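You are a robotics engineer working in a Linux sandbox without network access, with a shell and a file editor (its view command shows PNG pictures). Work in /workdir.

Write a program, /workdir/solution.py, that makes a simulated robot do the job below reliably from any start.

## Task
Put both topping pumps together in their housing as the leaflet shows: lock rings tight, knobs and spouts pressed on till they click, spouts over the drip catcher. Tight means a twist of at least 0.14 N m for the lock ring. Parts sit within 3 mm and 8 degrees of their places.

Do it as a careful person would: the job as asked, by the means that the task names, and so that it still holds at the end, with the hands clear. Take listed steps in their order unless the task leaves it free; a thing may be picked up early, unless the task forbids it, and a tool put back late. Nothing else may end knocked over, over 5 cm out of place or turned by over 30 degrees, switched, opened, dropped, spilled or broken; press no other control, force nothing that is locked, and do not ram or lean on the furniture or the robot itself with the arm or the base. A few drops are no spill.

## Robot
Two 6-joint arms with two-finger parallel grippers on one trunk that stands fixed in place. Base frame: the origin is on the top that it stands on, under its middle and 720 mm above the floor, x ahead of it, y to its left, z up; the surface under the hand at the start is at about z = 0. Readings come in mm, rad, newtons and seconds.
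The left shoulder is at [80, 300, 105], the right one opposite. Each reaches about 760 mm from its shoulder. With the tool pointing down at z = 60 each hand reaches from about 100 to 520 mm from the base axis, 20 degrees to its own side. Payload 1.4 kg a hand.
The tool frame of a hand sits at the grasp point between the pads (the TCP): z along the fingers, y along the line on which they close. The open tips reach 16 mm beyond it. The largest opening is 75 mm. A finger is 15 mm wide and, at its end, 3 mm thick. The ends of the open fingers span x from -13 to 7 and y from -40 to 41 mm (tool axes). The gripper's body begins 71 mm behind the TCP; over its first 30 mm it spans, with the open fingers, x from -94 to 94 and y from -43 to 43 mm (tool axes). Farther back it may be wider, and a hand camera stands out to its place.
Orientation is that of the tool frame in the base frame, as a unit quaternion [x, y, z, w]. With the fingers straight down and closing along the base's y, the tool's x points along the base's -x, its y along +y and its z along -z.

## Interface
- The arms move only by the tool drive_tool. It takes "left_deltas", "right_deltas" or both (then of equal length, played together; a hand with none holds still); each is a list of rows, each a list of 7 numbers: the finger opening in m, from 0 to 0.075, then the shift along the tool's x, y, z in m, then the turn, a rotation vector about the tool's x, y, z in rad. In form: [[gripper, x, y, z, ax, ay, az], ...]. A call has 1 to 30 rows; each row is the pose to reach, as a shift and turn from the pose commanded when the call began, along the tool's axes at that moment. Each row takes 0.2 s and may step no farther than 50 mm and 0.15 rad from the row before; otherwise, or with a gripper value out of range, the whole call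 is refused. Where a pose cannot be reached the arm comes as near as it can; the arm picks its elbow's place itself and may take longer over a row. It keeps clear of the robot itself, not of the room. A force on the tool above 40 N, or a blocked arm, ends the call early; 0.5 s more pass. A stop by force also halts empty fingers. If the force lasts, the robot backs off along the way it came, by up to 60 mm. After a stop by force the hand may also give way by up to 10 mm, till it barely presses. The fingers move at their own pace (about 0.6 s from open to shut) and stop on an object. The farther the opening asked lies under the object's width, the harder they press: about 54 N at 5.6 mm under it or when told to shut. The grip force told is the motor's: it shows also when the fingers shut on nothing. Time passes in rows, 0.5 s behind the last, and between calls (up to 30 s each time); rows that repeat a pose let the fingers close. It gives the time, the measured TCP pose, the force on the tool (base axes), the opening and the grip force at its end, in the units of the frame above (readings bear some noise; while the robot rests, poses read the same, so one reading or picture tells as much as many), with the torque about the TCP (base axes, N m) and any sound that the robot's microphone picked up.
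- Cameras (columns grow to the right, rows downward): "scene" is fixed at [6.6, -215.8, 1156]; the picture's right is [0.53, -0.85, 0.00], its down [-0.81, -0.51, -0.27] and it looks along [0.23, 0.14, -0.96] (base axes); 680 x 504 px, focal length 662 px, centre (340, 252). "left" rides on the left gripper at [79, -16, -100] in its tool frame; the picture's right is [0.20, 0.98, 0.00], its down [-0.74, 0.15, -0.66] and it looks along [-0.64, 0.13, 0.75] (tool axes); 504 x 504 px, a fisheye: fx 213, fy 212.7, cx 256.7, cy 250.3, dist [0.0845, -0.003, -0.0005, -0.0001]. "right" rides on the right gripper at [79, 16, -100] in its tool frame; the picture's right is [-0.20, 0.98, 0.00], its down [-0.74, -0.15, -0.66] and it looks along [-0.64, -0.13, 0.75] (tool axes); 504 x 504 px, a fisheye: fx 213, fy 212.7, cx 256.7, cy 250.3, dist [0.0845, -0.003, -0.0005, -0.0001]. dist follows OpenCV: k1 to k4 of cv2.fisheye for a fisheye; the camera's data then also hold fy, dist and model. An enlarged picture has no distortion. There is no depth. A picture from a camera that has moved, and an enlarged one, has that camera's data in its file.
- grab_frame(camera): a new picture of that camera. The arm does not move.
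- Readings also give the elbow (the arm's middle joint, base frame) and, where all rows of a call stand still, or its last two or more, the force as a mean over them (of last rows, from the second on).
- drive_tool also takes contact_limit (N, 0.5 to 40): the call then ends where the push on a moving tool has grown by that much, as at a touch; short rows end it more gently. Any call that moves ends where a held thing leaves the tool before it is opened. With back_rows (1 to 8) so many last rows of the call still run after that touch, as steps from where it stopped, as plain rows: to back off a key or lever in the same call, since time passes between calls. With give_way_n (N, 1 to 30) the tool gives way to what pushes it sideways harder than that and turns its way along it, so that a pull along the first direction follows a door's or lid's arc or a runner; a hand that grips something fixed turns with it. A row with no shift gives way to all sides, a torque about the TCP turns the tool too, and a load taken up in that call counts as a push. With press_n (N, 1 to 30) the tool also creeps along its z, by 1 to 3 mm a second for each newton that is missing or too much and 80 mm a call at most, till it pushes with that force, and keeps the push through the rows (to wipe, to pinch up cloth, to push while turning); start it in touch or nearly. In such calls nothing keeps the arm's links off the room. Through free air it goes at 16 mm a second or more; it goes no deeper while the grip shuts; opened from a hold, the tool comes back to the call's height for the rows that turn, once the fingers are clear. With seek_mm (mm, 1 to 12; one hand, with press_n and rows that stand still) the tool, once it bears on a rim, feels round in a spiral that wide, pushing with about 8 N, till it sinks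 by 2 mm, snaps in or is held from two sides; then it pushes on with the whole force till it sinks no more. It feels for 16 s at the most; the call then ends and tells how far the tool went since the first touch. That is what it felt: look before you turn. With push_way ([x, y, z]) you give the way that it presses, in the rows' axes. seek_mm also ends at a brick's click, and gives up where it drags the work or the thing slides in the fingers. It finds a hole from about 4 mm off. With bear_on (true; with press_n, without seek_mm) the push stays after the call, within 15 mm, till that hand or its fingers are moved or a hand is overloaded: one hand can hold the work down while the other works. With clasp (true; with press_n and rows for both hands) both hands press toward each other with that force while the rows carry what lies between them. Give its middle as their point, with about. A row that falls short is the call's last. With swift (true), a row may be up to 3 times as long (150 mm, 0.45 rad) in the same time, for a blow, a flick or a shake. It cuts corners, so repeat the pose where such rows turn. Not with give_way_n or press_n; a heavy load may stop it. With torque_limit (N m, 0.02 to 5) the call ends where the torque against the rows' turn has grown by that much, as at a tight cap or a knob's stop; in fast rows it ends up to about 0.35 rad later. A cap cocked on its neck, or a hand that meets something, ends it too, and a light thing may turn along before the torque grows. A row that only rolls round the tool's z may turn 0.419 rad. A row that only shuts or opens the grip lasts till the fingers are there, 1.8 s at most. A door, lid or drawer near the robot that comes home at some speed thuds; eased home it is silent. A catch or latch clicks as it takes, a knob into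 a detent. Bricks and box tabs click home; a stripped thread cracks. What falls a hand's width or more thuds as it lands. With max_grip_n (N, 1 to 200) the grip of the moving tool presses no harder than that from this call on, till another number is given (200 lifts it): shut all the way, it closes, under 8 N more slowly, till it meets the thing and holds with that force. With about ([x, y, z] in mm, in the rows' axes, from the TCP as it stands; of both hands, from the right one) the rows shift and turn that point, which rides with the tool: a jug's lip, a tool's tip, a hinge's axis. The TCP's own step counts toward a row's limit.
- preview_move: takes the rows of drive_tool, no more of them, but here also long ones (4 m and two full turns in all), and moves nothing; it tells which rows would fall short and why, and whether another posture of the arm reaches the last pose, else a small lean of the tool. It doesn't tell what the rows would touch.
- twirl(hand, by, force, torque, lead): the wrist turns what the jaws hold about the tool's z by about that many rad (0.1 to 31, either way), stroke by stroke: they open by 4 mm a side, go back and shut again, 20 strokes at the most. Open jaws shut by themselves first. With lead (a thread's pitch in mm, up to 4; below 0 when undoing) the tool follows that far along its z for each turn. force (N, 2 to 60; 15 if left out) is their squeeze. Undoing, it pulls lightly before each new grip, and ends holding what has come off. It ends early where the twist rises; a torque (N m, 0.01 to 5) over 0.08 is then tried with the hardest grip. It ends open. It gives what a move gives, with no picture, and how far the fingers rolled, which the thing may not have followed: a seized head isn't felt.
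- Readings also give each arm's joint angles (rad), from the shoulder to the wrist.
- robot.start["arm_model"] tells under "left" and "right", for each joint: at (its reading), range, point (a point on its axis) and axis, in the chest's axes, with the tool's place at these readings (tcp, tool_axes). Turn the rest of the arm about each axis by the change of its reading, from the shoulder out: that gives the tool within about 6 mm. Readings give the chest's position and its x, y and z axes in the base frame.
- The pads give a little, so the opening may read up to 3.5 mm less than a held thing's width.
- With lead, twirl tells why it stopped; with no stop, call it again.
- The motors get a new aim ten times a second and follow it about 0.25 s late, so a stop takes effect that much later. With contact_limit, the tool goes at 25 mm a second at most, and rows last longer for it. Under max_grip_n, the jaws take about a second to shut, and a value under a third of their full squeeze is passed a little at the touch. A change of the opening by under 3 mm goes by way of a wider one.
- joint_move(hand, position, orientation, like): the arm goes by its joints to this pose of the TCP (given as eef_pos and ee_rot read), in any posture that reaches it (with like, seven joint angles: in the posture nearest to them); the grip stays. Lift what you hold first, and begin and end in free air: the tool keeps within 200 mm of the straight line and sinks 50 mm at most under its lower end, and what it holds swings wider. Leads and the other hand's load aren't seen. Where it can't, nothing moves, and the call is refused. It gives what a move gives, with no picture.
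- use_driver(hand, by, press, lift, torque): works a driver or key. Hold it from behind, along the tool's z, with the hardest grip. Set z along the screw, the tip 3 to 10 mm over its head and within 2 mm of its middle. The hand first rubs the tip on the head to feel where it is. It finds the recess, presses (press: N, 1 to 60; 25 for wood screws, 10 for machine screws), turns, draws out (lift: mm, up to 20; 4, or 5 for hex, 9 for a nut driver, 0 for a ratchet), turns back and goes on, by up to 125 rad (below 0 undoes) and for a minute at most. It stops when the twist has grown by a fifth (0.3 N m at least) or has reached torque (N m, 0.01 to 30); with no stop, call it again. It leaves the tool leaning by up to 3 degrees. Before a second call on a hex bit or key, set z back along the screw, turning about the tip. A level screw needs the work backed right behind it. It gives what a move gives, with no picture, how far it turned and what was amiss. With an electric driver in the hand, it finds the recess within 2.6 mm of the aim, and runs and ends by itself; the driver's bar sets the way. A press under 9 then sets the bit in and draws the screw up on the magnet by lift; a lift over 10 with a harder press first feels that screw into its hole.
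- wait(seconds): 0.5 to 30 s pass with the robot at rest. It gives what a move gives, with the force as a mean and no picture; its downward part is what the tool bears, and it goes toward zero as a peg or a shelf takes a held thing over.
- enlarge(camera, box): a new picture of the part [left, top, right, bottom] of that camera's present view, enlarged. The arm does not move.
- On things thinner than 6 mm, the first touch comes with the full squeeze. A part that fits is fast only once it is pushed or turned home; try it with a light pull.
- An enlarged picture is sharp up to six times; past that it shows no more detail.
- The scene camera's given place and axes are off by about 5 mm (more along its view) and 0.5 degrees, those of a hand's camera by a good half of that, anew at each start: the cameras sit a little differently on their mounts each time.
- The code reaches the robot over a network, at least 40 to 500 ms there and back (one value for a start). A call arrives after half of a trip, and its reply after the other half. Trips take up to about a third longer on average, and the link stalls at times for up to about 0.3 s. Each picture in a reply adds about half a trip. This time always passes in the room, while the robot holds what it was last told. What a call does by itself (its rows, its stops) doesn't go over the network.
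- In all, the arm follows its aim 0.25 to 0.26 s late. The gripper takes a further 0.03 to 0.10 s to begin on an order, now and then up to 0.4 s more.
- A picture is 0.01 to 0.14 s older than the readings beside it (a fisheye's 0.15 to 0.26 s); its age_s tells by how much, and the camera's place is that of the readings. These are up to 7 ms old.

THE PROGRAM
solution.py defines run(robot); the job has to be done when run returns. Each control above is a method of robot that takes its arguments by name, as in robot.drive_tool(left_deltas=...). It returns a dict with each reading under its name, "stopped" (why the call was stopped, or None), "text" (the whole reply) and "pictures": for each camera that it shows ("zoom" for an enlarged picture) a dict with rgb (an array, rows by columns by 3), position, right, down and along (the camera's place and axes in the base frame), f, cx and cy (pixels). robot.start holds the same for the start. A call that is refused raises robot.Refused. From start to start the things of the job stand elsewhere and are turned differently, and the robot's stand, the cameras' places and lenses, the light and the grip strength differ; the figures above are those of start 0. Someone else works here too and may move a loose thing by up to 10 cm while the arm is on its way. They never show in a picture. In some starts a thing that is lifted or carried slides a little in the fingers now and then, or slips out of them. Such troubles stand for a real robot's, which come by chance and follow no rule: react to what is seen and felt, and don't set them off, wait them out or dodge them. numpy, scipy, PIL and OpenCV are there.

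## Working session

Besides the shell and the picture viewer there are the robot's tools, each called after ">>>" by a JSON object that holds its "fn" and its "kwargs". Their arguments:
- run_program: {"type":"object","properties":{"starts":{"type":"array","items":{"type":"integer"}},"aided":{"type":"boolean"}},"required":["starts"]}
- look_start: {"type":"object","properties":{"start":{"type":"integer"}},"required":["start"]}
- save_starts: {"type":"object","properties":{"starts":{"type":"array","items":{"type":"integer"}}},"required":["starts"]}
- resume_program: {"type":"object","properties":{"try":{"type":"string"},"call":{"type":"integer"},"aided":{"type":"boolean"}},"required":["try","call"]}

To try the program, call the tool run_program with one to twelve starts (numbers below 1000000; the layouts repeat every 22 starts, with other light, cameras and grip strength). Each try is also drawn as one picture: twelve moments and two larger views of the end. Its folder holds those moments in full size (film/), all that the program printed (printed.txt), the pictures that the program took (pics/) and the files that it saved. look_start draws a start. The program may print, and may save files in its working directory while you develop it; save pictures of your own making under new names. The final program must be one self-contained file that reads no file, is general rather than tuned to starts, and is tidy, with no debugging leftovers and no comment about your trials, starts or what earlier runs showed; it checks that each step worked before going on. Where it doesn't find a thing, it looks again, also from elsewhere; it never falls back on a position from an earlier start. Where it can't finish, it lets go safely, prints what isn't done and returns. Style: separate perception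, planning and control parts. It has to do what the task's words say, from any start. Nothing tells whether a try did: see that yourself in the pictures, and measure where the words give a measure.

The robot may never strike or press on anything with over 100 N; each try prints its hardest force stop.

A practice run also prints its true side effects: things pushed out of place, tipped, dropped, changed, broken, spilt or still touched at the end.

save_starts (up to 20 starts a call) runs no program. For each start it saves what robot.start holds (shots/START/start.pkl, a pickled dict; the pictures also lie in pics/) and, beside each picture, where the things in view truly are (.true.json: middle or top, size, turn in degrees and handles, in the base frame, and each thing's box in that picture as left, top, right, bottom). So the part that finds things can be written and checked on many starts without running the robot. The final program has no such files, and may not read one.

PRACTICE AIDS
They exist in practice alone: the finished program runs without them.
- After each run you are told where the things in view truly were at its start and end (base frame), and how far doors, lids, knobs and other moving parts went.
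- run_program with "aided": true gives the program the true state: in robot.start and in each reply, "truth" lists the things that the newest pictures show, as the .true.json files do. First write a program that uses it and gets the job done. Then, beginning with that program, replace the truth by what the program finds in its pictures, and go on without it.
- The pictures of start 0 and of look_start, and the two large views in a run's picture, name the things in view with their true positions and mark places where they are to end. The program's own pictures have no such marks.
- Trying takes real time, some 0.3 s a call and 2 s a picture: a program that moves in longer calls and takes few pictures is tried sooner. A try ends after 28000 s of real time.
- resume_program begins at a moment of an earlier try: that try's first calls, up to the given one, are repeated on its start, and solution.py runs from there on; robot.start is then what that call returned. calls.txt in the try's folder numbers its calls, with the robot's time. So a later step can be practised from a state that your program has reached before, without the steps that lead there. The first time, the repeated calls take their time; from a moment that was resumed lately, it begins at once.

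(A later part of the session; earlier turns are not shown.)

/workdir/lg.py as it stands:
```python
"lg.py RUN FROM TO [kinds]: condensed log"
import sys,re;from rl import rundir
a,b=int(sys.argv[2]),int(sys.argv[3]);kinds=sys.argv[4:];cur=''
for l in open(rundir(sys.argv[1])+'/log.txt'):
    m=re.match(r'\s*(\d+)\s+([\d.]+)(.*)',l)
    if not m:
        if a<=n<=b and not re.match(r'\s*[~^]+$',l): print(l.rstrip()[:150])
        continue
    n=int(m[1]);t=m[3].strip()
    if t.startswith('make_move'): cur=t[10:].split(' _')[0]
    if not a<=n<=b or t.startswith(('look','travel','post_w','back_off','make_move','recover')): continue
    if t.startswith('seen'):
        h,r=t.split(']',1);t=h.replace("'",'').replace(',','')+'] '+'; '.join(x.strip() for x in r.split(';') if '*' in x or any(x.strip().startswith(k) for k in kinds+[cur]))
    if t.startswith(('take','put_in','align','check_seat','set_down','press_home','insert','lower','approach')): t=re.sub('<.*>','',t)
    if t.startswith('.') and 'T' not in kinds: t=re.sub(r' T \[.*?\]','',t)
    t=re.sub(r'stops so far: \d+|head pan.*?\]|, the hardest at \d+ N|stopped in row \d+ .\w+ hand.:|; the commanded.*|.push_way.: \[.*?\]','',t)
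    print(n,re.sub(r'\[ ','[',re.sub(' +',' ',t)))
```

```bash
cd /workdir && cat src/2_planning.py
```

```text
# ======================================================================================================
# PLANNING
# ======================================================================================================

# The arm as balls (x, y, z, radius). Those far from the fingertips are swollen, as their place is less sure.
FINGER = np.array([(x, y, z, r) for z, y, r, xs in [
    (14, 1.5, 2.5, (-4.5, 4.5)), (6, 2, 3, (-12, -4, 4.5)), (-3, 2.7, 4, (-19, -8, 4)), (-13, 4, 6, (-27, -12, 3)),
    (-25, 6, 8.5, (-36, -17, 1)), (-38, 9, 12, (-49, -25, -1)), (-54, 12, 16, (-60, -32, -4)), (-58, 12, 16, (-85,))]
    for x in xs])
PALM = np.array([(x, y, -78, 19) for x in (-82, -56, -31, -6) for y in (-31, 0, 31)] + [(-82, 0, -98, 23)]
                + [(-44, 0, z, 36) for z in (-110, -140, -170)])
CAMERA = np.array([(86, 17, -108, 26), (55, 13, -113, 18), (28, 10, -116, 18), (2, 7, -119, 18)])
LIMBS = {3: np.array([(-45, 0, 74, 39), (-80, 0, 74, 41), (-45, 0, 30, 42), (0, 0, 0, 46)]),
         2: np.array([(-60, 0, z, 42) for z in (200, 160, 120, 80)] + [(-55, 0, 25, 58), (0, 0, 0, 60)]),
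         1: np.array([(0, 0, z, 44) for z in (205, 160, 115)] + [(0, 0, 65, 52)])}
LIMB_BALLS = sum(len(balls) for balls in LIMBS.values())
# The stand and the arms' feet, with the berth that the robot insists on.
STAND = np.array([post(53, 0, 35), post(48, 35, 105), post(28, 105, 250, x=-12), post(44, 250, 700, x=-35)]
                 + [block(14, 106, y - 113, y + 113, 0, 60, 40) for y in (-300, 300)])
SHOULDERS = np.array([post(57, 55, 160, 65, y) for y in (-300, 300)])
FOOT_PLATES = np.array([block(25, 95, y - 100, y + 100, -100, 100) for y in (-300, 300)])
POINTING_DOWN = turn(Y, PI)
STAND_OFF = 55.0   # the hand comes and leaves along its fingers for this far
BRUSH = 1.5        # the fingertips may brush what is under them
RING_WIDTH = 47.0
ARC_STEP = PI / 24
# Ever wider searches for a path: how many postures, how far flung, the berth, and how fast that grows from the ends.
PATH_SEARCHES = ((60, 0.25, 25, 0.25), (150, 0.5, 20, 0.15), (300, 0.9, 14, 0.06))


def opening_for(width):
    return np.minimum(width + 11, FULL_OPENING)


def moved_balls(pose, balls):
    centres = carry(pose, balls[..., :3])
    return np.concatenate([centres, np.broadcast_to(balls[..., 3:], centres.shape[:-1] + (1,))], -1)


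def finger_balls(opening):
    finger = FINGER + np.multiply.outer(opening, [[0, 0.5, 0, 0]])
    return np.concatenate([finger, finger * [1, -1, 1, 1]], -2)


def least_gap(balls, others):
    apart = np.sqrt(abs((balls[..., None, :3] ** 2).sum(-1) + (others[..., None, :, :3] ** 2).sum(-1)
                        - 2 * balls[..., :3] @ np.swapaxes(others[..., :3], -1, -2)))
    return (apart - balls[..., 3:] - others[..., None, :, 3]).min((-1, -2))


def swept_balls(hand, tool, openings, ways):
    """The hand at some openings, and at some distances on its way to a tool pose."""
    balls = np.vstack([*finger_balls(np.array(openings)), PALM, CAMERA * [1, MIRROR[hand], 1, 1]])
    return moved_balls(tool @ shift(z=-np.array(ways)), balls).reshape(-1, 4)


@cache
def outline_balls(kind):
    """Small balls on a thing's outline, to keep it clear while it is carried."""
    rims = SHAPES[kind].hull.reshape(-1, 2, 16, 3)
    rims = np.concatenate(np.linspace(rims, np.roll(rims, 1, 2), 30), 2)
    points, kept = np.vstack([rims[:, 1], *np.linspace(rims[:, 0], rims[:, 1], 9)]).reshape(-1, 3), []
    while len(points):
        kept.append(points[0])
        points = points[norm(points - points[0], axis=1) > 7 + SHAPES[kind].radius / 20]
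    return np.c_[kept, np.full(len(kept), 2.0)]


def likeness(poses, others, distance):
    """About how many of the other poses each pose resembles."""
    return sum(np.exp(-((to_step(inv(other) @ poses) / np.repeat([distance, 0.4], 3)) ** 2).sum(1))
               for other in others if len(poses))


def shortest_way(lengths, clear, checks):
    """The nodes on a short way from node 0 to node 1, or None. An edge is checked only when a best way uses it."""
    parents, queue = {}, [(0.0, 0.0, 0, 0)]
    while queue and checks and 1 not in parents:
        _, so_far, node, parent = heapq.heappop(queue)
        if node in parents:
            continue
        checks -= 1
        if node == 0 or clear(parent, node):
            parents[node] = parent
            for after in set(range(len(lengths))) - set(parents):
                way = so_far + lengths[node, after]
                heapq.heappush(queue, (way + 1.5 * lengths[after, 1] - 9 * (after == 1), way, after, node))
    if 1 not in parents:
        return None
    order = [1]
    while order[0]:
        order.insert(0, parents[order[0]])
    return order


class Space:
    """The room that one arm has: among the things, the robot's stand and the other arm."""
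    FAR = 40.0

    def __init__(self, world, hand, other_postures=(), without=(), daring=0.0):
        self.hand, self.model, self.daring = hand, world.cameras[hand], daring
        self.bodies = [(np.eye(4), shrunk(STAND[i:j], daring)) for i, j in ((0, 4), (4, 5), (5, 6))]
        self.bodies += [(np.eye(4), solid[None]) for solid in SHOULDERS]
        self.bodies += [(inv(thing.pose), thing.shape.solids) for thing in world.things
                        if not thing.hand and thing not in without]
        for joints in other_postures:
            load = next((thing for thing in world.things if thing.hand == OTHER[hand]), None)
            balls = Space(world, OTHER[hand]).balls(joints, FULL_OPENING, load)
            self.bodies.append((np.eye(4), np.array([post(r + 5, z - r - 5, z + r + 5, x, y) for x, y, z, r in balls
                                                     if not 2.5 < r < 16])))

    def balls(self, joints, opening, load=None):
        links = self.model.links(joints)
        groups = [finger_balls(opening), CAMERA * [1, MIRROR[self.hand], 1, 1], PALM]
        if load is not None:
            groups.insert(0, moved_balls(load.in_hand, outline_balls(load.kind)))
        return np.concatenate([moved_balls(links[-1], balls) for balls in groups]
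                              + [moved_balls(links[i], balls) for i, balls in LIMBS.items()], -2)

    def gaps(self, balls):
        """For each ball the gap to the nearest obstacle but the table, up to FAR."""
        flat = balls.reshape(-1, 4)
        gap = np.full(len(flat), self.FAR)
        for to_body, solids in self.bodies:
            low, high = (solids[:, :3] - solids[:, 3:6]).min(0), (solids[:, :3] + solids[:, 3:6]).max(0)
            points = to_body[:3, :3] @ flat[:, :3].T + to_body[:3, 3:]
            near = np.flatnonzero(np.maximum(low[:, None] - points, points - high[:, None]).max(0) < flat[:, 3] + gap)
            gap[near] = np.minimum(gap[near], solid_distance(points.T[near], solids) - flat[near, 3])
        return gap.reshape(balls.shape[:-1])

    def clearances(self, joints, opening, load=None):
        """For each row of joint angles the least gap at the fingertips and the load, and that of all the rest."""
        balls = self.balls(joints, opening, load)
        small = balls[:, :-2, 3] < 5
        balls[:, :-2, Z] += BRUSH * small
        gap = np.minimum(self.gaps(balls[:, :-2]), balls[:, :-2, Z] - balls[:, :-2, 3])
        from_itself = least_gap(balls[:, :-LIMB_BALLS], balls[:, -8:]) + 5
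        return np.where(small, gap, self.FAR).min(1), np.minimum(np.where(small, self.FAR, gap).min(1), from_itself)

    def clearance(self, joints, opening, load=None):
        return np.minimum(*self.clearances(joints, opening, load))

    def roomiest_opening(self, tool, width):
        """The opening with which the fingers, on their way to a tool pose, keep farthest from everything."""
        openings = opening_for(width + np.arange(0, 17, 4))
        tools = tool @ shift(z=-np.arange(0, STAND_OFF, 12))
        balls = moved_balls(tools[:, None], finger_balls(openings))
        gaps = np.minimum(self.gaps(balls), balls[..., Z] - balls[..., 3] + 2)
        return float(openings[np.argmin(np.exp(-gaps / 2).sum((0, 2)) - 1e-6 * openings)])

    def rate(self, stages, openings):
        """The cost of each candidate, inf where it fails. Each stage holds one tool pose for each candidate."""
        strain, solutions = np.zeros(len(openings)), []
        for tools in stages:
            alive = np.flatnonzero(np.isfinite(strain))
            joints = np.zeros((len(strain), 6))
            joints[alive] = found = self.model.solve(tools[alive])
            room = np.nan_to_num(np.minimum(found[:, 2] - 0.45, 1.3 - abs(found[:, 4]))) / 2
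            room = np.minimum(room, joint_room(self.hand, found))
            solutions.append(joints)
            room[abs(joints - solutions[0])[alive].max(1) > 1.2] = 0
            strain[alive] = np.maximum(strain[alive], np.where(room > 0.04, 3 * np.exp(-room.clip(0) / 0.08), np.inf))
        gaps = np.full((2, len(strain)), self.FAR)
        for joints in solutions:
            alive = np.flatnonzero(np.isfinite(strain) & (gaps.min(0) > -self.daring))
            if len(alive):
                gaps[:, alive] = np.minimum(gaps[:, alive], self.clearances(joints[alive], openings[alive]))
        crowding = [2, 4] @ np.exp(-gaps.clip(-10) / [[1.5], [3.5]])
        return np.where(gaps.min(0) > -self.daring, strain + crowding, np.inf)

    def access(self, poses, grasps, rise, stand_off, shunned):
        """For each grasp the cost of reaching a part at the best of some poses that look alike, and that pose."""
        tools = (poses @ grasps["pose"][:, None]).reshape(-1, 4, 4)
        tips = carry(tools, finger_balls(grasps["width"].repeat(len(poses)))[:, [0, 1, len(FINGER), len(FINGER) + 1], :3])
        hopeful = (tools[:, Z, Z] < 0.2) & (tips[..., Z].min(1) > 2.5 - BRUSH)
        hopeful[hopeful] = joint_room(self.hand, solve_joints(self.hand, tools[hopeful])) > -0.08
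        cost = np.full(len(tools), np.inf)
        tools, openings = tools[hopeful], opening_for(grasps["width"]).repeat(len(poses))[hopeful]
        stages = [tools, shift(z=rise) @ tools, tools @ shift(z=-stand_off), tools @ shift(z=-stand_off / 2),
                  shift(z=rise / 2) @ tools]
        low_camera = (1 - tools[:, Z, :3] @ (CAMERA[0, :3] * [1, 0, 1]) / 75).clip(0)
        cost[hopeful] = self.rate(stages, openings) + 0.8 * (PI - lean(tools)) ** 2 + 1.5 * low_camera
        cost[hopeful] += 10 * likeness(tools, shunned, 15) + 2 * abs(tools[:, Z, Y]).clip(0, 0.35)
        cost = cost.reshape(len(grasps), len(poses))
        return cost.min(1), cost.argmin(1)

    def path(self, start, goal, opening, load, random):
        """Joint angles to pass from start to goal, or None. What an end seems to reach into counts as that much smaller."""
        balls = self.balls(np.array([start, goal]), opening, load)[:, :-2].reshape(-1, 4)
        depths = [(balls[:, 3] - solid_distance(carry(to_body, balls[:, :3]), solids)).max() for to_body, solids in self.bodies]
        self.bodies = [(to_body, shrunk(solids, max(0, depth + 1))) for (to_body, solids), depth in zip(self.bodies, depths)]
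        if (path := self.open_path(start, goal, opening, load, random, PATH_SEARCHES[:2])) is None:
            leaving, entering = [self.escape(end, opening, load, random) for end in (start, goal)]
            if (path := self.open_path(leaving[-1], entering[-1], opening, load, random, PATH_SEARCHES)) is not None:
                return self.eased(np.vstack([*leaving, *path[1:-1], *entering[::-1]]), opening, load, random)
        return path

    def eased(self, path, opening, load, random):
        """The path drawn taut, and away from what is nearest to it."""
        for i in np.tile(np.arange(1, len(path) - 1), 8):
            steps = random.normal(size=(12, 6)) * np.outer(np.linspace(0, 1, 12), np.repeat([4, 0.02], 3))
            tries = self.model.solve(nudged(self.model.links(path[i])[-1], steps))
            tries = tries[joint_room(self.hand, tries) > min(0.05, joint_room(self.hand, path[i])) - 0.005]
            tries = np.vstack([tries, path[i - 1:i + 2].mean(0)])
            legs = np.array([tries, (tries + path[i - 1]) / 2, (tries + path[i + 1]) / 2])
            gaps = self.clearance(legs.reshape(-1, 6), opening, load).reshape(3, -1)
            path[i] = tries[np.argmin(np.exp(-gaps / 4).sum(0) + 2 * norm(legs - tries, axis=2).clip(0, 0.2).sum(0))]
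        return path

    def escape(self, joints, opening, load, random):
        """Postures that lead out of a tight spot in small steps, each toward more room."""
        chains, least = np.array([[joints]]), self.clearance(joints[None], opening, load)[0] - 1.5
        while len(chains[0]) < 16 and self.clearance(chains[0, -1:], opening, load)[0] < 25:
            parents = chains[random.integers(len(chains), size=250)]
            steps = unit(random.normal(size=(len(parents), 6))) * np.repeat([18, 0.08], 3)
            ends = self.model.solve(nudged(self.model.links(parents[:, -1])[-1], steps))
            good = joint_room(self.hand, ends) > min(0.05, joint_room(self.hand, joints))
            good[good] = self.clearance(ends[good], opening, load) > least
            if not good.any():
                break
            balls = self.balls(ends[good], opening, load)[:, :-2]
            crowding = np.exp(-np.minimum(self.gaps(balls), balls[..., Z] - balls[..., 3]) / 10).sum(1)
            gone = norm(balls - self.balls(joints, opening, load)[:-2], axis=2).mean(1)
            chains = np.concatenate([parents, ends[:, None]], 1)[good][np.argsort(np.log(crowding) - gone / 150)[:12]]
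        return chains[0]

    def open_path(self, start, goal, opening, load, random, searches):
        """A path of a few straight legs, by a wide berth if there is one; or None."""
        ends = np.array([start, goal])
        end_gaps, tools = self.clearance(ends, opening, load), self.model.links(ends)[-1]
        retreats = [shift(z=up) @ tools @ shift(z=-back)
                    for up, back in ((0, 40), (40, 0), (30, 30), (0, 90), (90, 0), (70, 70))]

        def clear(i, j):
            reach = self.balls(np.linspace(nodes[i], nodes[j], 5), opening, load)
            length = norm(np.diff(reach, axis=0), axis=-1).sum(0).max()
            t = np.linspace(0, 1, int(length / 14) + 3)
            needed = np.full(len(t), berth)
            for node, way in ((i, t), (j, 1 - t)):
                if node < 2:
                    needed = np.minimum(needed, min(end_gaps[node] - 1.5, 0.8 * end_gaps[node]) + flare * length * way)
            return (self.clearance(nodes[i] + np.outer(t, nodes[j] - nodes[i]), opening, load) > needed).all()

        for count, spread, berth, flare in searches:
            t = random.uniform(-0.3, 1.3, (count, 1)).clip(0, 1)
            vias = start + t * (goal - start) + random.normal(0, spread, (count, 6)) * random.random((count, 1))
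            vias[:, 1] -= random.uniform(0, 2 * spread, count)
            sidesteps = [shift(*way) @ tools for way in random.uniform([-110, -110, 0], [110, 110, 60], (count // 12, 3))]
< truncated lines 249-400 >
...[part, without], daring=daring) for hand in HANDS]
        self.grasps = grasps_for(part.kind)
        if part.hand:
            self.grasps = np.append(self.grasps, np.array([(inv(part.in_hand), part.width, 0)], GRASP))
        self.places, self.costs, self.turns = [], [], []
        for place in [Place(part.pose, way_out(part)[Z]), *places, *part.stopovers, *part.origins, *self.holders()]:
            self.add(place)
        if part.hand:
            self.costs[0][:], self.turns[0][:] = np.inf, 0
            self.costs[0][HANDS.index(part.hand), -1] = 0

    def holders(self):
        """The free holders on the boards, in which the part stands upright for a new grip."""
        holder = HANDLING[self.part.kind].holder
        for kind, side in (("left board", -1), ("right board", 1)) if holder else ():
            for board in self.world.all(kind):
                space = Space(self.world, "left", without=[self.part, board])
                for offset in round_about((side * holder[X], holder[Y], holder[Z]), 8):
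                    if space.gaps(moved_balls(board.pose @ offset, outline_balls(self.part.kind))).min() > 6:
                        yield Place(offset, holder[3] + 11, board, 0.5 + (offset[X, X] < 0.9))

    def add(self, place, useful=None):
        costs, turns = np.full((2, len(self.grasps)), np.inf), np.zeros((2, len(self.grasps)), int)
        stand_off = HANDLING[self.part.kind].exit if 0 < len(self.places) <= self.goals else STAND_OFF
        poses, shunned = place.pose @ alike(self.part.kind), self.part.failed_takes * (not self.places)
        for i, space in enumerate(self.spaces):
            some = slice(None) if useful is None else useful[i]
            costs[i, some], turns[i, some] = space.access(poses, self.grasps[some], place.rise, stand_off, shunned)
        if place.base:
            costs += 6 * likeness(self.grasps["pose"], self.part.failed_grasps, 8)
        self.places.append(place)
        self.costs.append(costs + place.cost + self.grasps["cost"] / 2)
        self.turns.append(turns)

    def add_set_downs(self, count, random, all_grasps, as_held=False):
        """Adds free spots on the table or a board; unless all_grasps, only for the grasps of the two ends."""
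        useful = None if all_grasps else np.isfinite(self.costs[:1 + self.goals]).any(0)
        shape, space = self.part.shape, self.spaces[0]
        centre = np.median([thing.middle[Y] for thing in self.world.things if thing.shape.flat])
        for _ in range(150 * count):
            up = shape.rests[random.integers(len(shape.rests)) * (random.random() < 0.7)]
            laid_down = up[Z] < min(self.part.pose[Z, Z] - 0.6, shape.rests[0, Z])
            if as_held:
                up = self.part.pose[Z, :3]
            elif up[Z] > 0.9 if HANDLING[self.part.kind].topples else laid_down:
                continue
            spot = random.uniform([110, -150], [500, 150]) + [0, random.choice([0, 0, centre, self.part.middle[Y]])]
            pose = shift(*spot) @ turn(Z, random.uniform(-PI, PI)) @ levelling(up) @ shift(*-shape.middle)
            hull = carry(pose, shape.hull)
            foot = hull[hull[:, Z] < hull[:, Z].min() + 12]
            floor = self.world.floor(np.vstack([foot + (x, y, 0) for x in (-10, 10) for y in (-10, 10)]))
            pose = shift(z=floor[0] - hull[:, Z].min()) @ pose
            outline = moved_balls(pose, outline_balls(self.part.kind))
            outline[:, Z] = outline[:, Z].clip(floor[0] + 16)
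            if np.ptp(floor) == 0 and floor[0] < 20 and abs(spot[Y] - centre) < 430 and space.gaps(outline).min() > 13:
                self.add(Place(pose, cost=1.5 * (shape.symmetry == 0 and abs(up[Z]) < 0.5) + 3 * laid_down), useful)
                count -= 1
            if not count:
                break

    def add_hand_overs(self, giver, random):
        """Adds places where one hand, with a grasp of the start, passes the part to the other, with one of a goal."""
        ends, pairs = [self.costs[0][giver], np.min(self.costs[1:1 + self.goals], axis=0)[1 - giver]], []
        for chance in np.linspace(0.3, 1.5, 40) if np.isfinite(ends).any(1).all() else ():
            picks = np.argmin(ends - chance * random.gumbel(size=np.shape(ends)), axis=1)
            grasps = self.grasps[picks]
            grasps["pose"][1] = random.choice(alike(self.part.kind)) @ grasps["pose"][1]
            swept = [[swept_balls(HANDS[hand], grasp["pose"], grasp["width"] + np.array([0, 12, 24]), ways)
                      for ways in ([0], [0, 20, 40])] for hand, grasp in zip((giver, 1 - giver), grasps)]
            gap = min(least_gap(swept[0][0], swept[1][1]), least_gap(swept[0][1], swept[1][0]))
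            if gap > 5:
                crowding = 8 * np.exp(-gap / 6)
                pairs.append((ends[0][picks[0]] + ends[1][picks[1]] + crowding, crowding, picks, grasps))
        for _, crowding, picks, grasps in sorted(pairs, key=lambda pair: pair[0])[:3]:
            pose, cost = self.meeting([self.spaces[giver], self.spaces[1 - giver]], grasps, random)
            self.places.append(Place(pose, 0.0, next_grasp=grasps[1]))
            self.costs.append(np.full_like(self.costs[0], np.inf))
            cost += self.HAND_OVER_COST * (1 + bool(self.part.hand) * len(self.part.failed_takes)) ** 2
            self.costs[-1][[giver, 1 - giver], picks] = (cost + crowding + grasps["cost"]) / 2
            self.turns.append(0 * self.turns[0])

    def meeting(self, spaces, grasps, random, count=2000):
        """A pose of the part in the air at which two hands can have these grasps, and its cost."""
        poses = rigid(Rotation.random(count, random).as_matrix(), random.uniform([200, -130, 130], [450, 130, 380], (count, 3)))
        for space, grasp in zip(spaces, grasps):
            poses = poses[space.at_ease(solve_joints(space.hand, poses @ grasp["pose"]))]
        if not len(poses := poses[:30]):
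            return np.eye(4), np.inf
        cost, arms = np.zeros(len(poses)), []
        for space, grasp in zip(spaces, grasps):
            tools = poses @ grasp["pose"]
            cost += 3 * space.rate([tools, tools @ shift(z=-STAND_OFF)], np.full(len(poses), FULL_OPENING))
            cost += 0.5 * (1 + (tools @ space.model.mount)[:, Z, Z])   # the cameras take their bearings from the table
            arms.append(space.balls(space.model.solve(tools), FULL_OPENING))
        room = np.min([least_gap(arms[0], arms[1][:, -LIMB_BALLS:]), least_gap(arms[1], arms[0][:, -LIMB_BALLS:]),
                       spaces[0].gaps(moved_balls(poses, outline_balls(self.part.kind))).min(1)], axis=0)
        cost[room < 30] = np.inf
        return poses[cost.argmin()], cost.min()

    def hindrance(self):
        """The loose thing that is most in the hand's way where the part lies or where it is to go, or None."""
        def ends(route):
            return min(route.costs[0].min(), 60) + min(np.min(route.costs[1:1 + route.goals]), 60)
        places = self.places[:1 + self.goals]
        costs = {thing: ends(Route(self.world, self.part, places[1:], self.spaces[0].daring, thing))
                 for thing in self.world.things if not (thing.fitted or thing.shape.flat or thing is self.part)
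                 and min(norm(thing.middle - place.mouth) for place in places) < 150 + thing.shape.radius}
        costs[None] = ends(self) - self.MOVE_COST
        return min(costs, key=costs.get)

    def best(self):
        """For each goal the cost of the cheapest way there, and the places on that way."""
        costs = np.array(self.costs).reshape(len(self.costs), -1)
        edges = np.array([(row + costs).min(1) for row in costs]) + self.MOVE_COST
        edges[1:1 + self.goals] = np.inf
        total, ways = edges[0], [[i] for i in range(len(edges))]
        for _ in range(3):
            through = total[:, None] + edges
            ways = [ways[via] + [i] if through[via, i] < total[i] else ways[i] for i, via in enumerate(through.argmin(0))]
            total = np.minimum(total, through.min(0))
        return total[1:1 + self.goals], ways[1:1 + self.goals]

    def first_move(self, way):
        index, later = way[0], [self.places[i] for i in way[1:-1]]
        self.part.stopovers = tuple(place for place in later if place.next_grasp is None)
        hand, grasp = np.unravel_index(np.argmin(self.costs[0] + self.costs[index]), self.costs[0].shape)
        start, end = alike(self.part.kind)[[self.turns[0][hand, grasp], self.turns[index][hand, grasp]]]
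        return Move(self.part, HANDS[hand], self.grasps[grasp], start, self.places[index], end)


def plan_move(world, parts, places, random):
    """The first move of the cheapest way to bring one of the parts to one of the places, or None.

    The berth round the hand is cut down only as far as there is no other way."""
    for daring in (0, 2, 4, 7):
        routes = [Route(world, part, places, daring) for part in parts]
        for route in routes * (daring > 2):
            if not route.part.hand and (hindrance := route.hindrance()):
                spots = [place.mouth for place in route.places[:1 + route.goals]]
                if move := plan_set_down(world, hindrance, random, daring, away_from=spots):
                    return move
        hopeful = [route for route in routes if np.isfinite(route.costs[0]).any()]
        for effort, good_enough in enumerate((12, 15, 17, 20, 24, 28, 34, 60)):
            for route in hopeful * (effort > 0):
                route.add_set_downs(10, random, all_grasps=effort > 3)
                for giver in range(len(HANDS)):
                    route.add_hand_overs(giver, random)
            totals, ways = zip(*[route.best() for route in routes])
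            totals = np.array(totals)
            left_over = totals[::-1, ::-1].clip(0, 16) if totals.shape == (2, 2) else 0
            part, place = np.unravel_index(np.argmin(1.1 * totals + left_over), totals.shape)
            if totals[part, place] < good_enough:
                return routes[part].first_move(ways[part][place])
    return None


def plan_touch_up(world, part, place, daring):
    """A move that sets a part right where it sits, or None."""
    route = Route(world, part, [place], daring)
    return route.first_move([1]) if np.isfinite(route.costs[0] + route.costs[1]).any() else None


def away_from_feet(hull):
    """The gap between these points and the arms' foot plates, and the level direction in which it grows most."""
    ways = round_about((0, 0, 0), 8)[:, :3, X]
    return solid_distance(hull, FOOT_PLATES).min(), max(ways, key=lambda way: solid_distance(hull + 18 * way, FOOT_PLATES).min())


def way_out(part):
    """How far a part is slid and then lifted to come free. By an arm's foot plate it could catch, and there is little room."""
    hull = carry(part.pose, part.shape.hull)
    hull = hull[hull[:, Z] < max(25, hull[:, Z].min() + 1)]
    gap, way = away_from_feet(hull)
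    cramped = gap < 40 and hull[:, Z].min() < 4 and HANDLING[part.kind].weight < 0.7
    return 14 * way * (gap < 20) + UP * (14 if cramped else part.lift)


def plan_set_down(world, part, random, daring, as_held=False, away_from=()):
    """A move that puts a part down anywhere safe, or None."""
    route = Route(world, part, [], daring)
    route.add_set_downs(40, random, False, as_held)
    costs = [(route.costs[0] + costs).min() + sum(max(0, 260 - norm(place.mouth - spot)) / 8 for spot in away_from)
             for place, costs in zip(route.places, route.costs)][1:]
    return route.first_move([1 + np.argmin(costs)]) if np.isfinite(costs).any() else None


def plan_stroke(world, ring, daring):
    """A long, clear, clockwise turn of a ring: the hand, its poses about the ring, and at which one it can enter."""
    found, count = [], round(2 * PI / ARC_STEP)
    for hand in HANDS:
        space = Space(world, hand, without=[ring], daring=daring)
        for tilt in np.radians([0, 8, 16, 24, 32, -8, -16, -24]):
            grasps = turn(Z, -np.arange(count) * ARC_STEP) @ shift(z=9) @ turn(Y, tilt) @ POINTING_DOWN @ shift(z=-5)
            tools, openings = ring.pose @ grasps, np.full(count, opening_for(RING_WIDTH))
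            clear = np.isfinite(space.rate([tools], openings))
            entry = space.rate([tools, tools @ shift(z=-STAND_OFF), tools @ shift(z=-STAND_OFF / 2)], openings)
            for first in np.flatnonzero(clear & ~np.roll(clear, 1)):
                arc = (first + np.arange(np.argmin(np.roll(clear, -first)))) % count
                worth = (min(len(arc), 22) - 2) * (1 - abs(tilt)) * (1 if np.isfinite(entry[arc].min()) else 0.3)
                found.append((worth, hand, grasps[arc], entry[arc].argmin()))
    return max(found, key=lambda stroke: stroke[0])[1:] if found else None


def plan_looks(world, postures, hands, point, random):
    """Hands and their postures, the best first, for seeing a point freely and from a new side."""
    before, choices = [unit(view.pose[:3, 3] - point) for view in world.views if view.covers(point)], []
    for hand in hands:
        space = Space(world, hand, [postures[OTHER[hand]]])
        joints, cameras = space.viewpoints(point, (190, 330), random)
        ways = unit(cameras - point)
        cost = (np.max([ways @ way for way in before + [0 * UP]], axis=0) + 2 * (0.55 - ways[:, Z]).clip(0)
                - 5 * space.sight(cameras, point).clip(-0.3, 0.15) + 0.05 * norm(joints - postures[hand], axis=1))
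        choices += [(cost[i], hand, joints[i]) for i in np.argsort(cost)[:3]]
    return [choice[1:] for choice in sorted(choices, key=lambda choice: choice[0])]


def plan_watch(world, hand, now, worker_postures, point, random, anew=False):
    """Postures, the best first, in which the idle hand is out of the way and sees a point from the side.

    The last of the worker's postures is the one that it has when it is watched. anew asks for another side than now."""
    space, worker = Space(world, hand, worker_postures), world.cameras[OTHER[hand]]
    joints, cameras = space.viewpoints(point, (200, 520), random)
    camera_now = space.model.links(now)[-1] @ space.model.mount
    aim = unit(carry(inv(camera_now), point[None]))[0]
    if aim[Y] < -0.2 and aim[Z] > 0.68 and space.clearance(now[None], FULL_OPENING)[0] > 25:
        joints, cameras = np.vstack([joints, now]), np.vstack([cameras, camera_now[:3, 3]])
    ways = unit(cameras - point)
    workers_way = unit((worker.links(worker_postures[-1])[-1] @ worker.mount)[:3, 3] - point)
    free = Space(world, hand, worker_postures[-1:]).sight(cameras, point)
    effort = norm(joints - now, axis=1)
    cost = (norm(cameras - point, axis=1) / 300 + 3 * (ways @ workers_way) ** 2 + 4 * (ways[:, Z] - 0.5) ** 2
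            - 6 * free.clip(-0.4, 0.25) + 0.25 * effort + 0.8 * (effort > 0)
            - space.clearance(joints, FULL_OPENING) / 25 + 5 * anew * (ways @ unit(camera_now[:3, 3] - point)).clip(0) ** 8)
    return joints[np.argsort(cost)[:4]]
```

```bash
cd /workdir && sed -n 247,402p src/2_planning.py
```

```text
            vias[:, 1] -= random.uniform(0, 2 * spread, count)
            sidesteps = [shift(*way) @ tools for way in random.uniform([-110, -110, 0], [110, 110, 60], (count // 12, 3))]
            vias = np.vstack([self.model.solve(np.vstack(retreats + sidesteps)), vias])
            vias = vias.clip(*(JOINT_RANGE[self.hand] + [[0.06], [-0.06]]))
            vias = vias[self.at_ease(vias) & (abs(solve_joints(self.hand, tool_pose(self.hand, vias)) - vias).max(1) < 1e-3)]
            nodes = np.vstack([ends, vias[self.clearance(vias, opening, load) > berth]])
            order = shortest_way(norm((nodes[:, None] - nodes) * [1.3, 1.3, 1.1, 1, 1, 1], axis=-1) + 0.15, clear, 2 * count)
            if order:
                return nodes[order]
        return None

    def at_ease(self, joints):
        return (joint_room(self.hand, joints) > 0.05) & (joints[:, 2] > 0.5) & (abs(joints[:, 4]) < 1.2)

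    def viewpoints(self, point, distances, random, count=8000):
        """Joint angles from which the hand's camera sees a point past the fingers, and the camera's places."""
        ways = (turn(Z, random.uniform(-PI, PI, count)) @ turn(Y, PI - np.arccos(random.uniform(0.2, 1, count)))
                @ turn(Z, random.uniform(-PI, PI, count)))
        cameras = (shift(*point) @ ways @ shift(z=-random.uniform(*distances, count))
                   @ turn(Y, random.uniform(-0.5, 0.5, count)) @ turn(X, -random.uniform(0.3, 0.65, count)))
        cameras = cameras[self.at_ease(solve_joints(self.hand, cameras @ inv(self.model.mount)))][:400]
        joints = self.model.solve(cameras @ inv(self.model.mount))
        good = self.at_ease(joints)
        good[good] = self.clearance(joints[good], FULL_OPENING) > 28
        return joints[good], cameras[good, :3, 3]

    def sight(self, cameras, point):
        """For each camera's place, how free its line of sight to the point is: the least gap, as an angle."""
        ways = np.arange(30, 400, 12)
        spots = point + unit(cameras - point)[:, None] * ways[:, None]
        return (self.gaps(np.concatenate([spots, 0 * spots[..., :1]], -1)) / ways.clip(0, 130)).min(1)


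@dataclass
class Handling:
    """How a kind of part is gripped."""
    grips: list      # each: poses in the part (the fingers close along y and may tilt about it), width, cost
    backs: tuple     # how far the TCP may stay behind such a point
    squeeze: float   # N
    weight: float    # N
    holder: tuple = None   # where it stands on the right board for a new grip, and how deep
    topples: bool = False  # it can't be stood on the table
    slender: bool = False  # it can slide far in the fingers without that being felt
    exit: float = STAND_OFF / 2   # how far the fingers must be able to draw back at its place


def round_about(point, count):
    return shift(*point) @ turn(Z, np.arange(count) * 2 * PI / count)


ACROSS = turn(Z, PI / 2)
KNOB = Handling([(shift(z=18), 36, 0), (shift(z=5), 18, 0.5)], (0, 4, 8, 11), 50, 0.2)
HANDLING = {
    "housing": Handling([(round_about((x, y, 77), 2), 10, 0) for x in (-40, 0, 40) for y in (-28.9, 94)]
                        + [(round_about((x, 33, 77), 2) @ ACROSS, 18, 1) for x in (-91, 91)], (0,), 50, 0.0),
    "jar": Handling([(shift(0, y, 86) @ ACROSS, 58, abs(y) / 40) for y in (-30, 0, 30)]
                    + [(round_about((28, y, 88), 2) @ ACROSS, 2.2, 1.5 + abs(y) / 40) for y in (-25, 0, 25)]
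                    + [(round_about((0, 54, 88), 2), 2.2, 2.5)], (0,), 50, 0.8),
    "body": Handling([(round_about((0, 0, 104), 16), 33.5, 0)]
                     + [(round_about((0, y, 89), 2) @ ACROSS, 62, 1.5) for y in (-45, -14, 20)]
                     + [(round_about((0, 0, z), 8), 33.5, 1) for z in (20, 62)],
                     (1, 6), 50, 2.0, holder=(-48, 91, 8, 22), topples=True),
    "ball": Handling([(shift(z=8), 16, 0)], (9, 10.5, 12, 13.3), 20, 0.15),
    "spring": Handling([(shift(z=z), 23.5, (58 - z) / 30) for z in (58, 45)], (0, 7, 11), 20, 0.1, slender=True),
    "plunger": Handling([(shift(z=z), 10, (70 - z) / 30) for z in (70, 55, 30)] + [(shift(z=6), 25, 1.5)],
                        (0, 9, 11.5, 13.5), 35, 0.4, slender=True),
    "ring": Handling([(shift(z=9), 46, 0)], (4, 7, 10, 13), 35, 0.2),
    "brown knob": KNOB,
    "red knob": KNOB,
    "spout": Handling([(round_about((0, 0, 22.5), 24), 17, 0), (round_about((0, 0, 34), 12), 12, 0.5)]
                      + [(shift(0, -18, 48.3) @ turn(Y, roll) @ round_about((0, 0, 0), 2) @ ACROSS, 12, 0.3 + 2.5 * roll ** 2)
                         for roll in (0, 0.25, -0.25, 0.5, -0.5, 0.8, -0.8, 1.6, -1.6)]
                      + [(shift(0, -44, 48.3) @ turn(Y, roll) @ round_about((0, 0, 0), 2) @ ACROSS, 12, 7)
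                         for roll in (1.6, -1.6)],
                      (2, 9, 11, 12.5), 54, 0.5, holder=(88, -48, 10, 10)),
    "catcher": Handling([(shift(x, y, 12) @ ACROSS, 39, abs(x) / 70) for x in range(-72, 73, 18) for y in (-13, -6, 0, 6, 13)]
                        + [(shift(x, 0, 12), 52, abs(x) / 70) for x in (-78, -40, 0, 40, 78)],
                        (8, 11), 50, 1.0, exit=15),
}
GRASP = np.dtype([("pose", float, (4, 4)), ("width", float), ("cost", float)])


@cache
def grasps_for(kind):
    """All tool poses, in the part's frame, at which only the pads meet it."""
    handling, found = HANDLING[kind], []
    tilts = np.radians([0, 10, 20, 30, 38, 45, 52, 60, 75, 90, 105, 120, 128, 135, 142, 150, 165, 180])
    tilts = np.zeros(1) if kind == "ball" else np.r_[tilts, -tilts[1:-1]]
    for frames, width, cost in handling.grips:
        balls = np.vstack([finger_balls(width + 9), PALM, CAMERA * [1, 0, 1, 1.2]])
        balls = np.vstack([balls - (0, 0, way, 0) for way in (0, 12, 25, 40)])
        for back in handling.backs:
            for tool in (frames.reshape(-1, 1, 4, 4) @ turn(Y, tilts) @ POINTING_DOWN @ shift(z=-back)).reshape(-1, 4, 4):
                if (solid_distance(carry(tool, balls[:, :3]), SHAPES[kind].solids) > balls[:, 3]).all():
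                    found.append((tool, width, cost + (back / 13) ** 3))
    return np.array(found, GRASP)


@cache
def alike(kind):
    """The turns that leave a part looking the same."""
    shape = SHAPES[kind]
    turns, tilts = round_about((0, 0, 0), shape.symmetry or 24), turn(Y, np.array([0, PI][:1 + (kind == "spring")]))
    if kind == "ball":
        tilts = turn(Y, np.radians([0, -12, 12, -22, 22, -31, 32, -39, -47]))[:, None] @ turn(X, np.radians([0, 10, -10, 19, -19]))
    middle = shift(z=shape.middle[Z])
    return (turns[:, None] @ middle @ tilts.reshape(-1, 4, 4) @ inv(middle)).reshape(-1, 4, 4)


@dataclass(eq=False)
class Place:
    """Where a part is let go: on the table, on the thing that it is fitted to, or in the other hand."""
    offset: np.ndarray
    rise: float = LIFT   # it comes straight down from this far above
    base: Thing = None
    cost: float = 0.0
    next_grasp: np.void = None   # with which the other hand takes it

    @property
    def pose(self):
        return self.base.pose @ self.offset if self.base else self.offset

    @property
    def mouth(self):
        """Where the part first meets what it goes onto."""
        return self.pose[:3, 3] + (self.base.shape.hull[:, Z].max() - self.offset[Z, 3] if self.base else LIFT) * UP


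@dataclass
class Move:
    """One hand takes a part and lets go of it at a place."""
    part: Thing
    hand: str
    grasp: np.void
    start_turn: np.ndarray   # which of the poses that look alike is meant, where it lies
    place: Place
    end_turn: np.ndarray     # and at the place

    @property
    def take(self):
        return self.part.pose @ self.start_turn @ self.grasp["pose"]

    @property
    def give(self):
        return self.place.pose @ self.end_turn @ (inv(self.part.in_hand) if self.part.hand else self.grasp["pose"])


class Route:
    """The ways to bring one part to one of its places, with stopovers for a new grip where need be."""
    MOVE_COST, HAND_OVER_COST = 4.0, 3.0

    def __init__(self, world, part, places, daring, without=None):
        self.world, self.part, self.goals = world, part, len(places)
        self.spaces = [Space(world, hand, without=[part, without], daring=daring) for hand in HANDS]
        self.grasps = grasps_for(part.kind)
        if part.hand:
```

```bash
cd /workdir && grep -n "shelves\|def floor\|def resting\|\.floor(" src/*.py; sed -n "$(grep -n 'def shelves' src/1_perception.py | cut -d: -f1),+62p" src/1_perception.py; grep -n -A12 '"housing":' src/0_models.py | head -60
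```

```text
src/1_perception.py:390:    def shelves(self):
src/1_perception.py:395:    def floor(self, points):
src/1_perception.py:398:        for pose, solid in self.shelves():
src/1_perception.py:403:    def resting(self, shape):
src/1_perception.py:408:            floors = self.floor(np.vstack([foot + (x, y, 0) for x in (-4, 4) for y in (-4, 4)])) * (not shape.flat)
src/1_perception.py:412:            astride = np.ptp(self.floor(hull[hull[:, Z] < hull[:, Z].min() + 10.5])) > 0
src/2_planning.py:450:            floor = self.world.floor(np.vstack([foot + (x, y, 0) for x in (-10, 10) for y in (-10, 10)]))
    def shelves(self):
        """The surfaces above the table that a part may lie on: each a pose and a solid."""
        return ([(board.pose, board.shape.solids[0]) for board in self.all("left board") + self.all("right board")]
                + [(body.pose, body.shape.solids[1]) for body in self.all("body") if body.fitted])

    def floor(self, points):
        """The height of what is under each point."""
        height = np.zeros(points.shape[:-1])
        for pose, solid in self.shelves():
            over = (abs(carry(inv(pose), points)[..., :2] - solid[:2]) < solid[3:5]).all(-1)
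            height[over] = pose[Z, 3] + solid[Z] + solid[3 + Z]
        return height

    def resting(self, shape):
        """The prior of a loose thing: it touches what is under it, and mostly rests in one of its usual ways."""
        def prior(pose):
            hull = carry(pose, shape.hull)
            foot = hull[hull[:, Z] < hull[:, Z].min() + 1]
            floors = self.floor(np.vstack([foot + (x, y, 0) for x in (-4, 4) for y in (-4, 4)])) * (not shape.flat)
            drops = floors - foot[:, Z].mean()
            rows = np.vstack([lever(foot - pose[:3, 3]).mean(0)[Z], np.eye(6)[3:5]])
            values = np.r_[drops[abs(drops).argmin()], np.cross(shape.nearest_rest(pose), UP)[:2]]
            astride = np.ptp(self.floor(hull[hull[:, Z] < hull[:, Z].min() + 10.5])) > 0
            tilt = 1e-4 if len(shape.marks) == 1 else np.hypot(0.12 if astride else 0.008, norm(values[1:]) / 1.8)
            spread = np.array([0.02, 1e-4, 1e-4] if shape.flat else [np.hypot(0.5, min(values[0], 0) / 1.8), tilt, tilt])
            return rows / spread[:, None], values / spread
        return prior

    def prior(self, thing):
        return near_to(*thing.belief) if thing.belief else self.resting(thing.shape)

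    def landmarks(self, view):
        """The marks of all things that stood still since this view: owners, numbers, kinds of mark, places."""
        things = [thing for thing in self.things if thing.since <= view.number and not thing.hand]
        return (np.array([thing for thing in things for _ in thing.shape.marks], object),
                np.array([i for thing in things for i in range(len(thing.shape.marks))], int),
                np.array([mark for thing in things for mark in thing.shape.mark_ids], int),
                np.vstack([carry(thing.pose, thing.shape.marks) for thing in things] + [np.zeros((0, 3))]))

    def locate(self, view):
        """Sets a view's pose from the calibration; gives its slopes by the shared and the view's own values."""
        camera = self.cameras[view.camera]
        values = np.r_[camera.values, view.own]
        values = np.vstack([values, values + 1e-4 * np.eye(len(values))])
        poses = camera.pose(view, values[:, :-6], values[:, -6:])
        view.pose = poses[0]
        return step_between(poses[0], poses[1:]).T / 1e-4

    def register(self, view):
        """Matches a view's marks to the known things, however unsure the camera's pose still is."""
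        view.own, view.matches = np.zeros(6), {}
        slopes = self.locate(view)
        doubt = slopes[:, :-6] @ self.doubt[view.camera] @ slopes[:, :-6].T + 2 * slopes[:, -6:] @ slopes[:, -6:].T
        doubt += np.diag([1] * 3 + [1e-5] * 3)
        _, _, marks, points = self.landmarks(view)
        seen = view.sightings()
        i, j = np.nonzero(marks[:, None] == seen["mark"])
        levers = lever(points[i] - view.pose[:3, 3])
        near = agreement(points[i], seen[j], 1.3 * np.sqrt(np.einsum("nij,jk,nik->n", levers, doubt, levers))) > 0.1
        points, seen, levers = points[i[near]], seen[j[near]], levers[near]
        if len(points) < 3:
            return
        weigh, error = ray_errors(points, seen, 1e3)
255:    "housing": Shape(1, corners("outer corner", 100, (-33.7, 99), 82) + corners("inner corner", 82.2, (-24, 88.9), 82)
256-                     + corners("tray corner", 100, (-99,), 10.7)
257-                     + [("brown label", (-51.9, -34, 57.1)), ("red label", (51.9, -34, 57.1))],
258-                     [block(-100, 100, *rest) for rest in ((-33.7, 99, 0, 55), (-33.7, -24, 0, 82), (88.9, 99, 0, 82),
259-                                                           (-99, 0, 0, 9), (-99, -95, 0, 15))]
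260-                     + [block(side * x, side * 100, *rest) for side in (-1, 1)
261-                        for x, *rest in ((82.2, -33.7, 99, 0, 82), (92, -99, 0, 0, 15))], flat=True),
262-    "left board": board_shape(-1),
263-    "right board": board_shape(1),
264-    "leaflet": Shape(1, [("step 1", (-200.6, 46.4, 252.9)), ("step 4", (200.6, 46.4, 252.9)), ("step 7", (2, 0.2, 169.7)),
265-                         ("step 10", (-98.9, -46.6, 85.5)), ("plan view", (103, -45.2, 87.9))],
266-                     [block(-212, 212, -97 + z * 0.556, 100, 0, z + 12) for z in range(0, 284, 12)], flat=True),
267-    "jar": Shape(2, corners("jar rim", 27.3, (-53.3, 53.3), 100) + corners("jar foot", 27.5, (-53.7, 53.7), 0.5),
```

```bash
cd /workdir && d=$(ls -d runs/036_*310*); echo $d; grep "SETBACK\|plan <" $d/log.txt | tail -32 | cut -c1-200; cat t_short.py | head -50
```

```text
runs/036_start310
 691 1365.1  plan <spout right from [222. 228.  15.] to [ 290. -158.   10.] w17.0 g[ 6.7  3.8 32.4] gz[-0.5 -0.3 -0.8] tilt 43/38> 5.2s
 702 1388.2    SETBACK the spout wasn't seen where it had been
 702 1388.2  plan <spout left from [222. 228.  15.] to [298. 509.  10.] w12.0 g[  6.1 -14.9  54.2] gz[-0.7 -0.3 -0.7] tilt 34/49> 5.3s
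 707 1417.6    SETBACK the arm fell short
 708 1419.7  plan <spout right from [222. 228.  14.] to [ 290. -158.   10.] w17.0 g[ 6.7  3.8 32.4] gz[-0.5 -0.3 -0.8] tilt 42/38> 4.0s
 708 1419.7    SETBACK there is no clear way
 708 1419.7 SETBACK GIVEUP spout
 713 1435.7  plan <catcher right from [ 385. -255.    8.] to [241. 176.   9.] w39.0 g[-18.   -9.2  22.3] gz[-0.  -0.3 -0.9] tilt 19/20> 0.3s
 793 1572.9    SETBACK it didn't go in
 797 1577.8  plan <catcher right from [241. 181.  38.] to [240. 176.   9.] w38.5 g[-18.1  -6.9  22.5] gz[-0.  -0.3 -0.9] tilt 27/19> 0.3s
 851 1661.9    SETBACK it didn't go in
 854 1666.0  plan <catcher right from [240. 177.  38.] to [124. -94.   0.] w38.5 g[-17.9  -6.6  23.1] gz[-0.  -0.3 -0.9] tilt 28/20> 0.6s
 871 1713.3  plan <catcher right from [126. -93.  10.] to [240. 176.   9.] w39.0 g[-36.   -2.2  22.3] gz[-0.  -0.3 -0.9] tilt 20/20> 0.3s
 957 1838.6    SETBACK it didn't go in
 960 1838.6  plan <catcher right from [246. 180.  33.] to [240. 176.   9.] w38.2 g[-36.8  -2.2  24.6] gz[-0.  -0.3 -1. ] tilt 22/18> 0.3s
1035 1946.0    SETBACK it didn't go in
1038 1946.0  plan <catcher right from [233. 184.  35.] to [145. -73.   0.] w38.2 g[-34.7   0.   24.7] gz[-0.  -0.3 -0.9] tilt 20/20> 0.8s
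1056 1996.7  plan <catcher right from [143. -76.   9.] to [240. 176.   9.] w39.0 g[ 0.  -4.6 19.9] gz[-0.  -0.2 -1. ] tilt 10/10> 0.3s
1139 2113.8    SETBACK it didn't go in
1142 2113.8  plan <catcher right from [243. 178.  38.] to [240. 176.   9.] w38.3 g[ 0.7  0.2 20.6] gz[ 0.  -0.1 -1. ] tilt 17/9> 0.3s
1161 2140.7    SETBACK the arm fell short
1164 2140.7  plan <catcher right from [242. 178.  39.] to [240. 176.   9.] w38.3 g[ 0.3 -0.4 21.6] gz[-0.  -0.2 -1. ] tilt 18/9> 0.3s
1167 2151.0    SETBACK the arm fell short
1167 2151.0 SETBACK GIVEUP catcher
1174 2165.2    SETBACK the arm fell short
1176 2170.9    SETBACK the arm fell short
1178 2176.6    SETBACK the arm fell short
1180 2181.1    SETBACK the arm fell short
1182 2186.0    SETBACK the arm fell short
1184 2191.2    SETBACK the arm fell short
1186 2196.6    SETBACK the arm fell short
1188 2201.1    SETBACK the arm fell short
import sys,glob,re,pickle,numpy as np
from sol import *
from rl import stream
np.set_printoptions(precision=2,suppress=True,linewidth=200)
for d in sorted(sum([glob.glob(f'runs/{r}_start*') for r in sys.argv[1:]],[])):
    L=[l for l in open(d+'/log.txt') if 'out of reach, appr' in l]
    if not L: continue
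    last=None
    for n,name,kw,r in stream(d+'/calls.pkl'):
        m=re.search(r'(\w+) hand out of reach[^(]*\((.*?)\)',r.get('text',''))
        if not m or name!='drive_tool': continue
        h=m[1];J={k:mirrored(k,np.delete(r[k+'_joint angles'],2)-[0,0,0,0,PI/2,0]) for k in HANDS};j=J[h]
        if last is not None and abs(j-last).max()<.05: continue
        last=j
        def B(h,j):
            links=link_poses(h,j)
            return np.concatenate([moved_balls(links[-1],b) for b in(finger_balls(r[h+'_width']),CAMERA*[1,MIRROR[h],1,1],PALM)]+[moved_balls(links[i],b) for i,b in LIMBS.items()],-2)
        b=B(h,j);o=B(OTHER[h],J[OTHER[h]])
        g=[(solid_distance(b[:-2,:3],s[None])-b[:-2,3]) for s in [*STAND,*SHOULDERS]]
        k=np.argmin([x.min() for x in g])
        print(d[5:],n,h,j,np.array(r[h+'_eef_pos']).round(),'solid',k,'ball',g[k].argmin(),'gap %.0f'%g[k].min(),'other %.0f'%least_gap(b,o),'self %.0f'%least_gap(b[:-LIMB_BALLS],b[-8:]),m[2][:90])
```

```bash
cd /workdir && python3 t_short.py 036 2>&1 | cut -c1-260 | head -20; python3 lg.py 036:310 1158 1178 2>&1 | cut -c1-260 | head -40
```

```text
036_start310 707 left [-1.2  -0.04  2.44  1.17 -0.38  1.59] [202. 215.  35.] solid 5 ball 41 gap -2 other 56 self 60 row 5: the arm would meet the robot's body; short by 8.0 mm and 0.0 rad
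036_start310 1161 right [ 1.42  0.9   0.87  1.28  0.3  -1.75] [226. 187.  58.] solid 7 ball 63 gap 20 other 7 self 82 row 2: the arm would meet the robot's body; short by 7.0 mm and 0.017 rad
036_start327 173 right [-0.86 -0.14  2.33  1.23  0.16 -0.56] [ 100. -421.   58.] solid 4 ball 1 gap -3 other 385 self 10 row 3: the arm would meet the robot's body; short by 10.0 mm and 0.0 rad
036_start327 528 left [-1.38  0.9   1.02  0.49  0.08  0.05] [ 162. -296.   32.] solid 6 ball 49 gap -7 other 7 self 112 row 5: the arm would meet the other arm; short by 9.0 mm and 0.0 rad
036_start329 192 left [-1.41  0.36  2.18  1.29  0.1   0.13] [ 67. 185.  27.] solid 5 ball 1 gap -13 other 178 self -5 row 4: the arm would meet the robot's body; short by 4.0 mm and 0.0 rad
1158 seen [s15 l18 r8] *catcher [-0.5 0.6 -0.3] 1/2; jar [-1.6 -1.4 2.2] 1/0; spout [-55.4 -23.9 2.5] 95/96 ev 2.4
1159 . r 3 [228.4 187.8 53.8] F [2.1 0.8 8.3] w 38.3 
1160 . r 13 [226. 186.6 57.7] F [1.4 1. 12.2] w 38.3 
1161 . r 4 [225.8 187.1 58.1] F [0.8 -2. 9.9] w 38.3 right hand out of reach, approached as far as the arm can: row 2 (row 2: the arm would meet the robot's body; short by 7.0 mm and 0.017 rad) | 
1161 SETBACK the arm fell short
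1164 seen [s16 l18 r21] *catcher [-0.7 1.4 -0. ] 9/7; spout [-55.3 -24. 2.7] 95/96 ev 4.1
1164 check_seat body 0 _
1164 plan <catcher right from [242. 178. 39.] to [240. 176. 9.] w38.3 g[0.3 -0.4 21.6] gz[-0. -0.2 -1. ] tilt 18/9> 0.3s
1165 . l 20 [82.1 610.4 339.5] F [1.2 1.4 3.1] w 23.2 
1165 put_in catcher 0
1166 . r 13 [225.7 187.1 58.1] F [1.1 -0.8 8.6] w 38.3 right hand out of reach, approached as far as the arm can: row 1 (row 1: the arm would meet the robot's body; short by 5.0 mm and 0.017 rad) | 
1167 . r 6 [225.7 187.1 58.1] F [1.1 -1.5 8.1] w 38.3 right hand out of reach, approached as far as the arm can: row 1 (row 1: the arm would meet the robot's body; short by 5.0 mm and 0.017 rad) | 
1167 SETBACK the arm fell short
1167 SETBACK GIVEUP catcher
1167 point_spout spout -1
1167 inspect [273.6 227.7 144.5]
1168 . l 21 [276.3 343.8 275.7] F [0.3 1. 0.1] w 23.2 
1172 seen [s21 r23 l30 l41] *catcher [-1.1 1.2 -0.2] 7/7 ev 5.9
1172 clear_hands
1172 set_down 
1173 . r 30 [225.9 187.2 58. ] F [1.6 -0.7 8.6] w 38.3 right hand out of reach, approached as far as the arm can: row 1 (row 1: the arm would meet the robot's body; short by 5.0 mm and 0.017 rad) | 
1174 . r 6 [225.9 187.2 58. ] F [0.8 -2.3 9.7] w 38.3 right hand out of reach, approached as far as the arm can: row 1 (row 1: the arm would meet the robot's body; short by 5.0 mm and 0.017 rad) | 
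1174 SETBACK the arm fell short
1174 clear_hands
1174 set_down 
1175 . r 30 [225.9 187.2 57.9] F [1.2 -1.6 10. ] w 38.3 right hand out of reach, approached as far as the arm can: row 1 (row 1: the arm would meet the robot's body; short by 5.0 mm and 0.017 rad) | 
1176 . r 6 [225.9 187.2 57.9] F [2.4 -1.3 8.5] w 38.3 right hand out of reach, approached as far as the arm can: row 1 (row 1: the arm would meet the robot's body; short by 5.0 mm and 0.017 rad) | 
1176 SETBACK the arm fell short
1176 clear_hands
1176 set_down 
1177 . r 30 [226. 187.2 57.9] F [2. -0.8 8.6] w 38.3 right hand out of reach, approached as far as the arm can: row 1 (row 1: the arm would meet the robot's body; short by 5.0 mm and 0.017 rad) | 
1178 . r 6 [226. 187.2 57.9] F [1.6 -1.1 8.6] w 38.3 right hand out of reach, approached as far as the arm can: row 1 (row 1: the arm would meet the robot's body; short by 5.0 mm and 0.017 rad) | 
1178 SETBACK the arm fell short
1178 clear_hands
1178 set_down 
```

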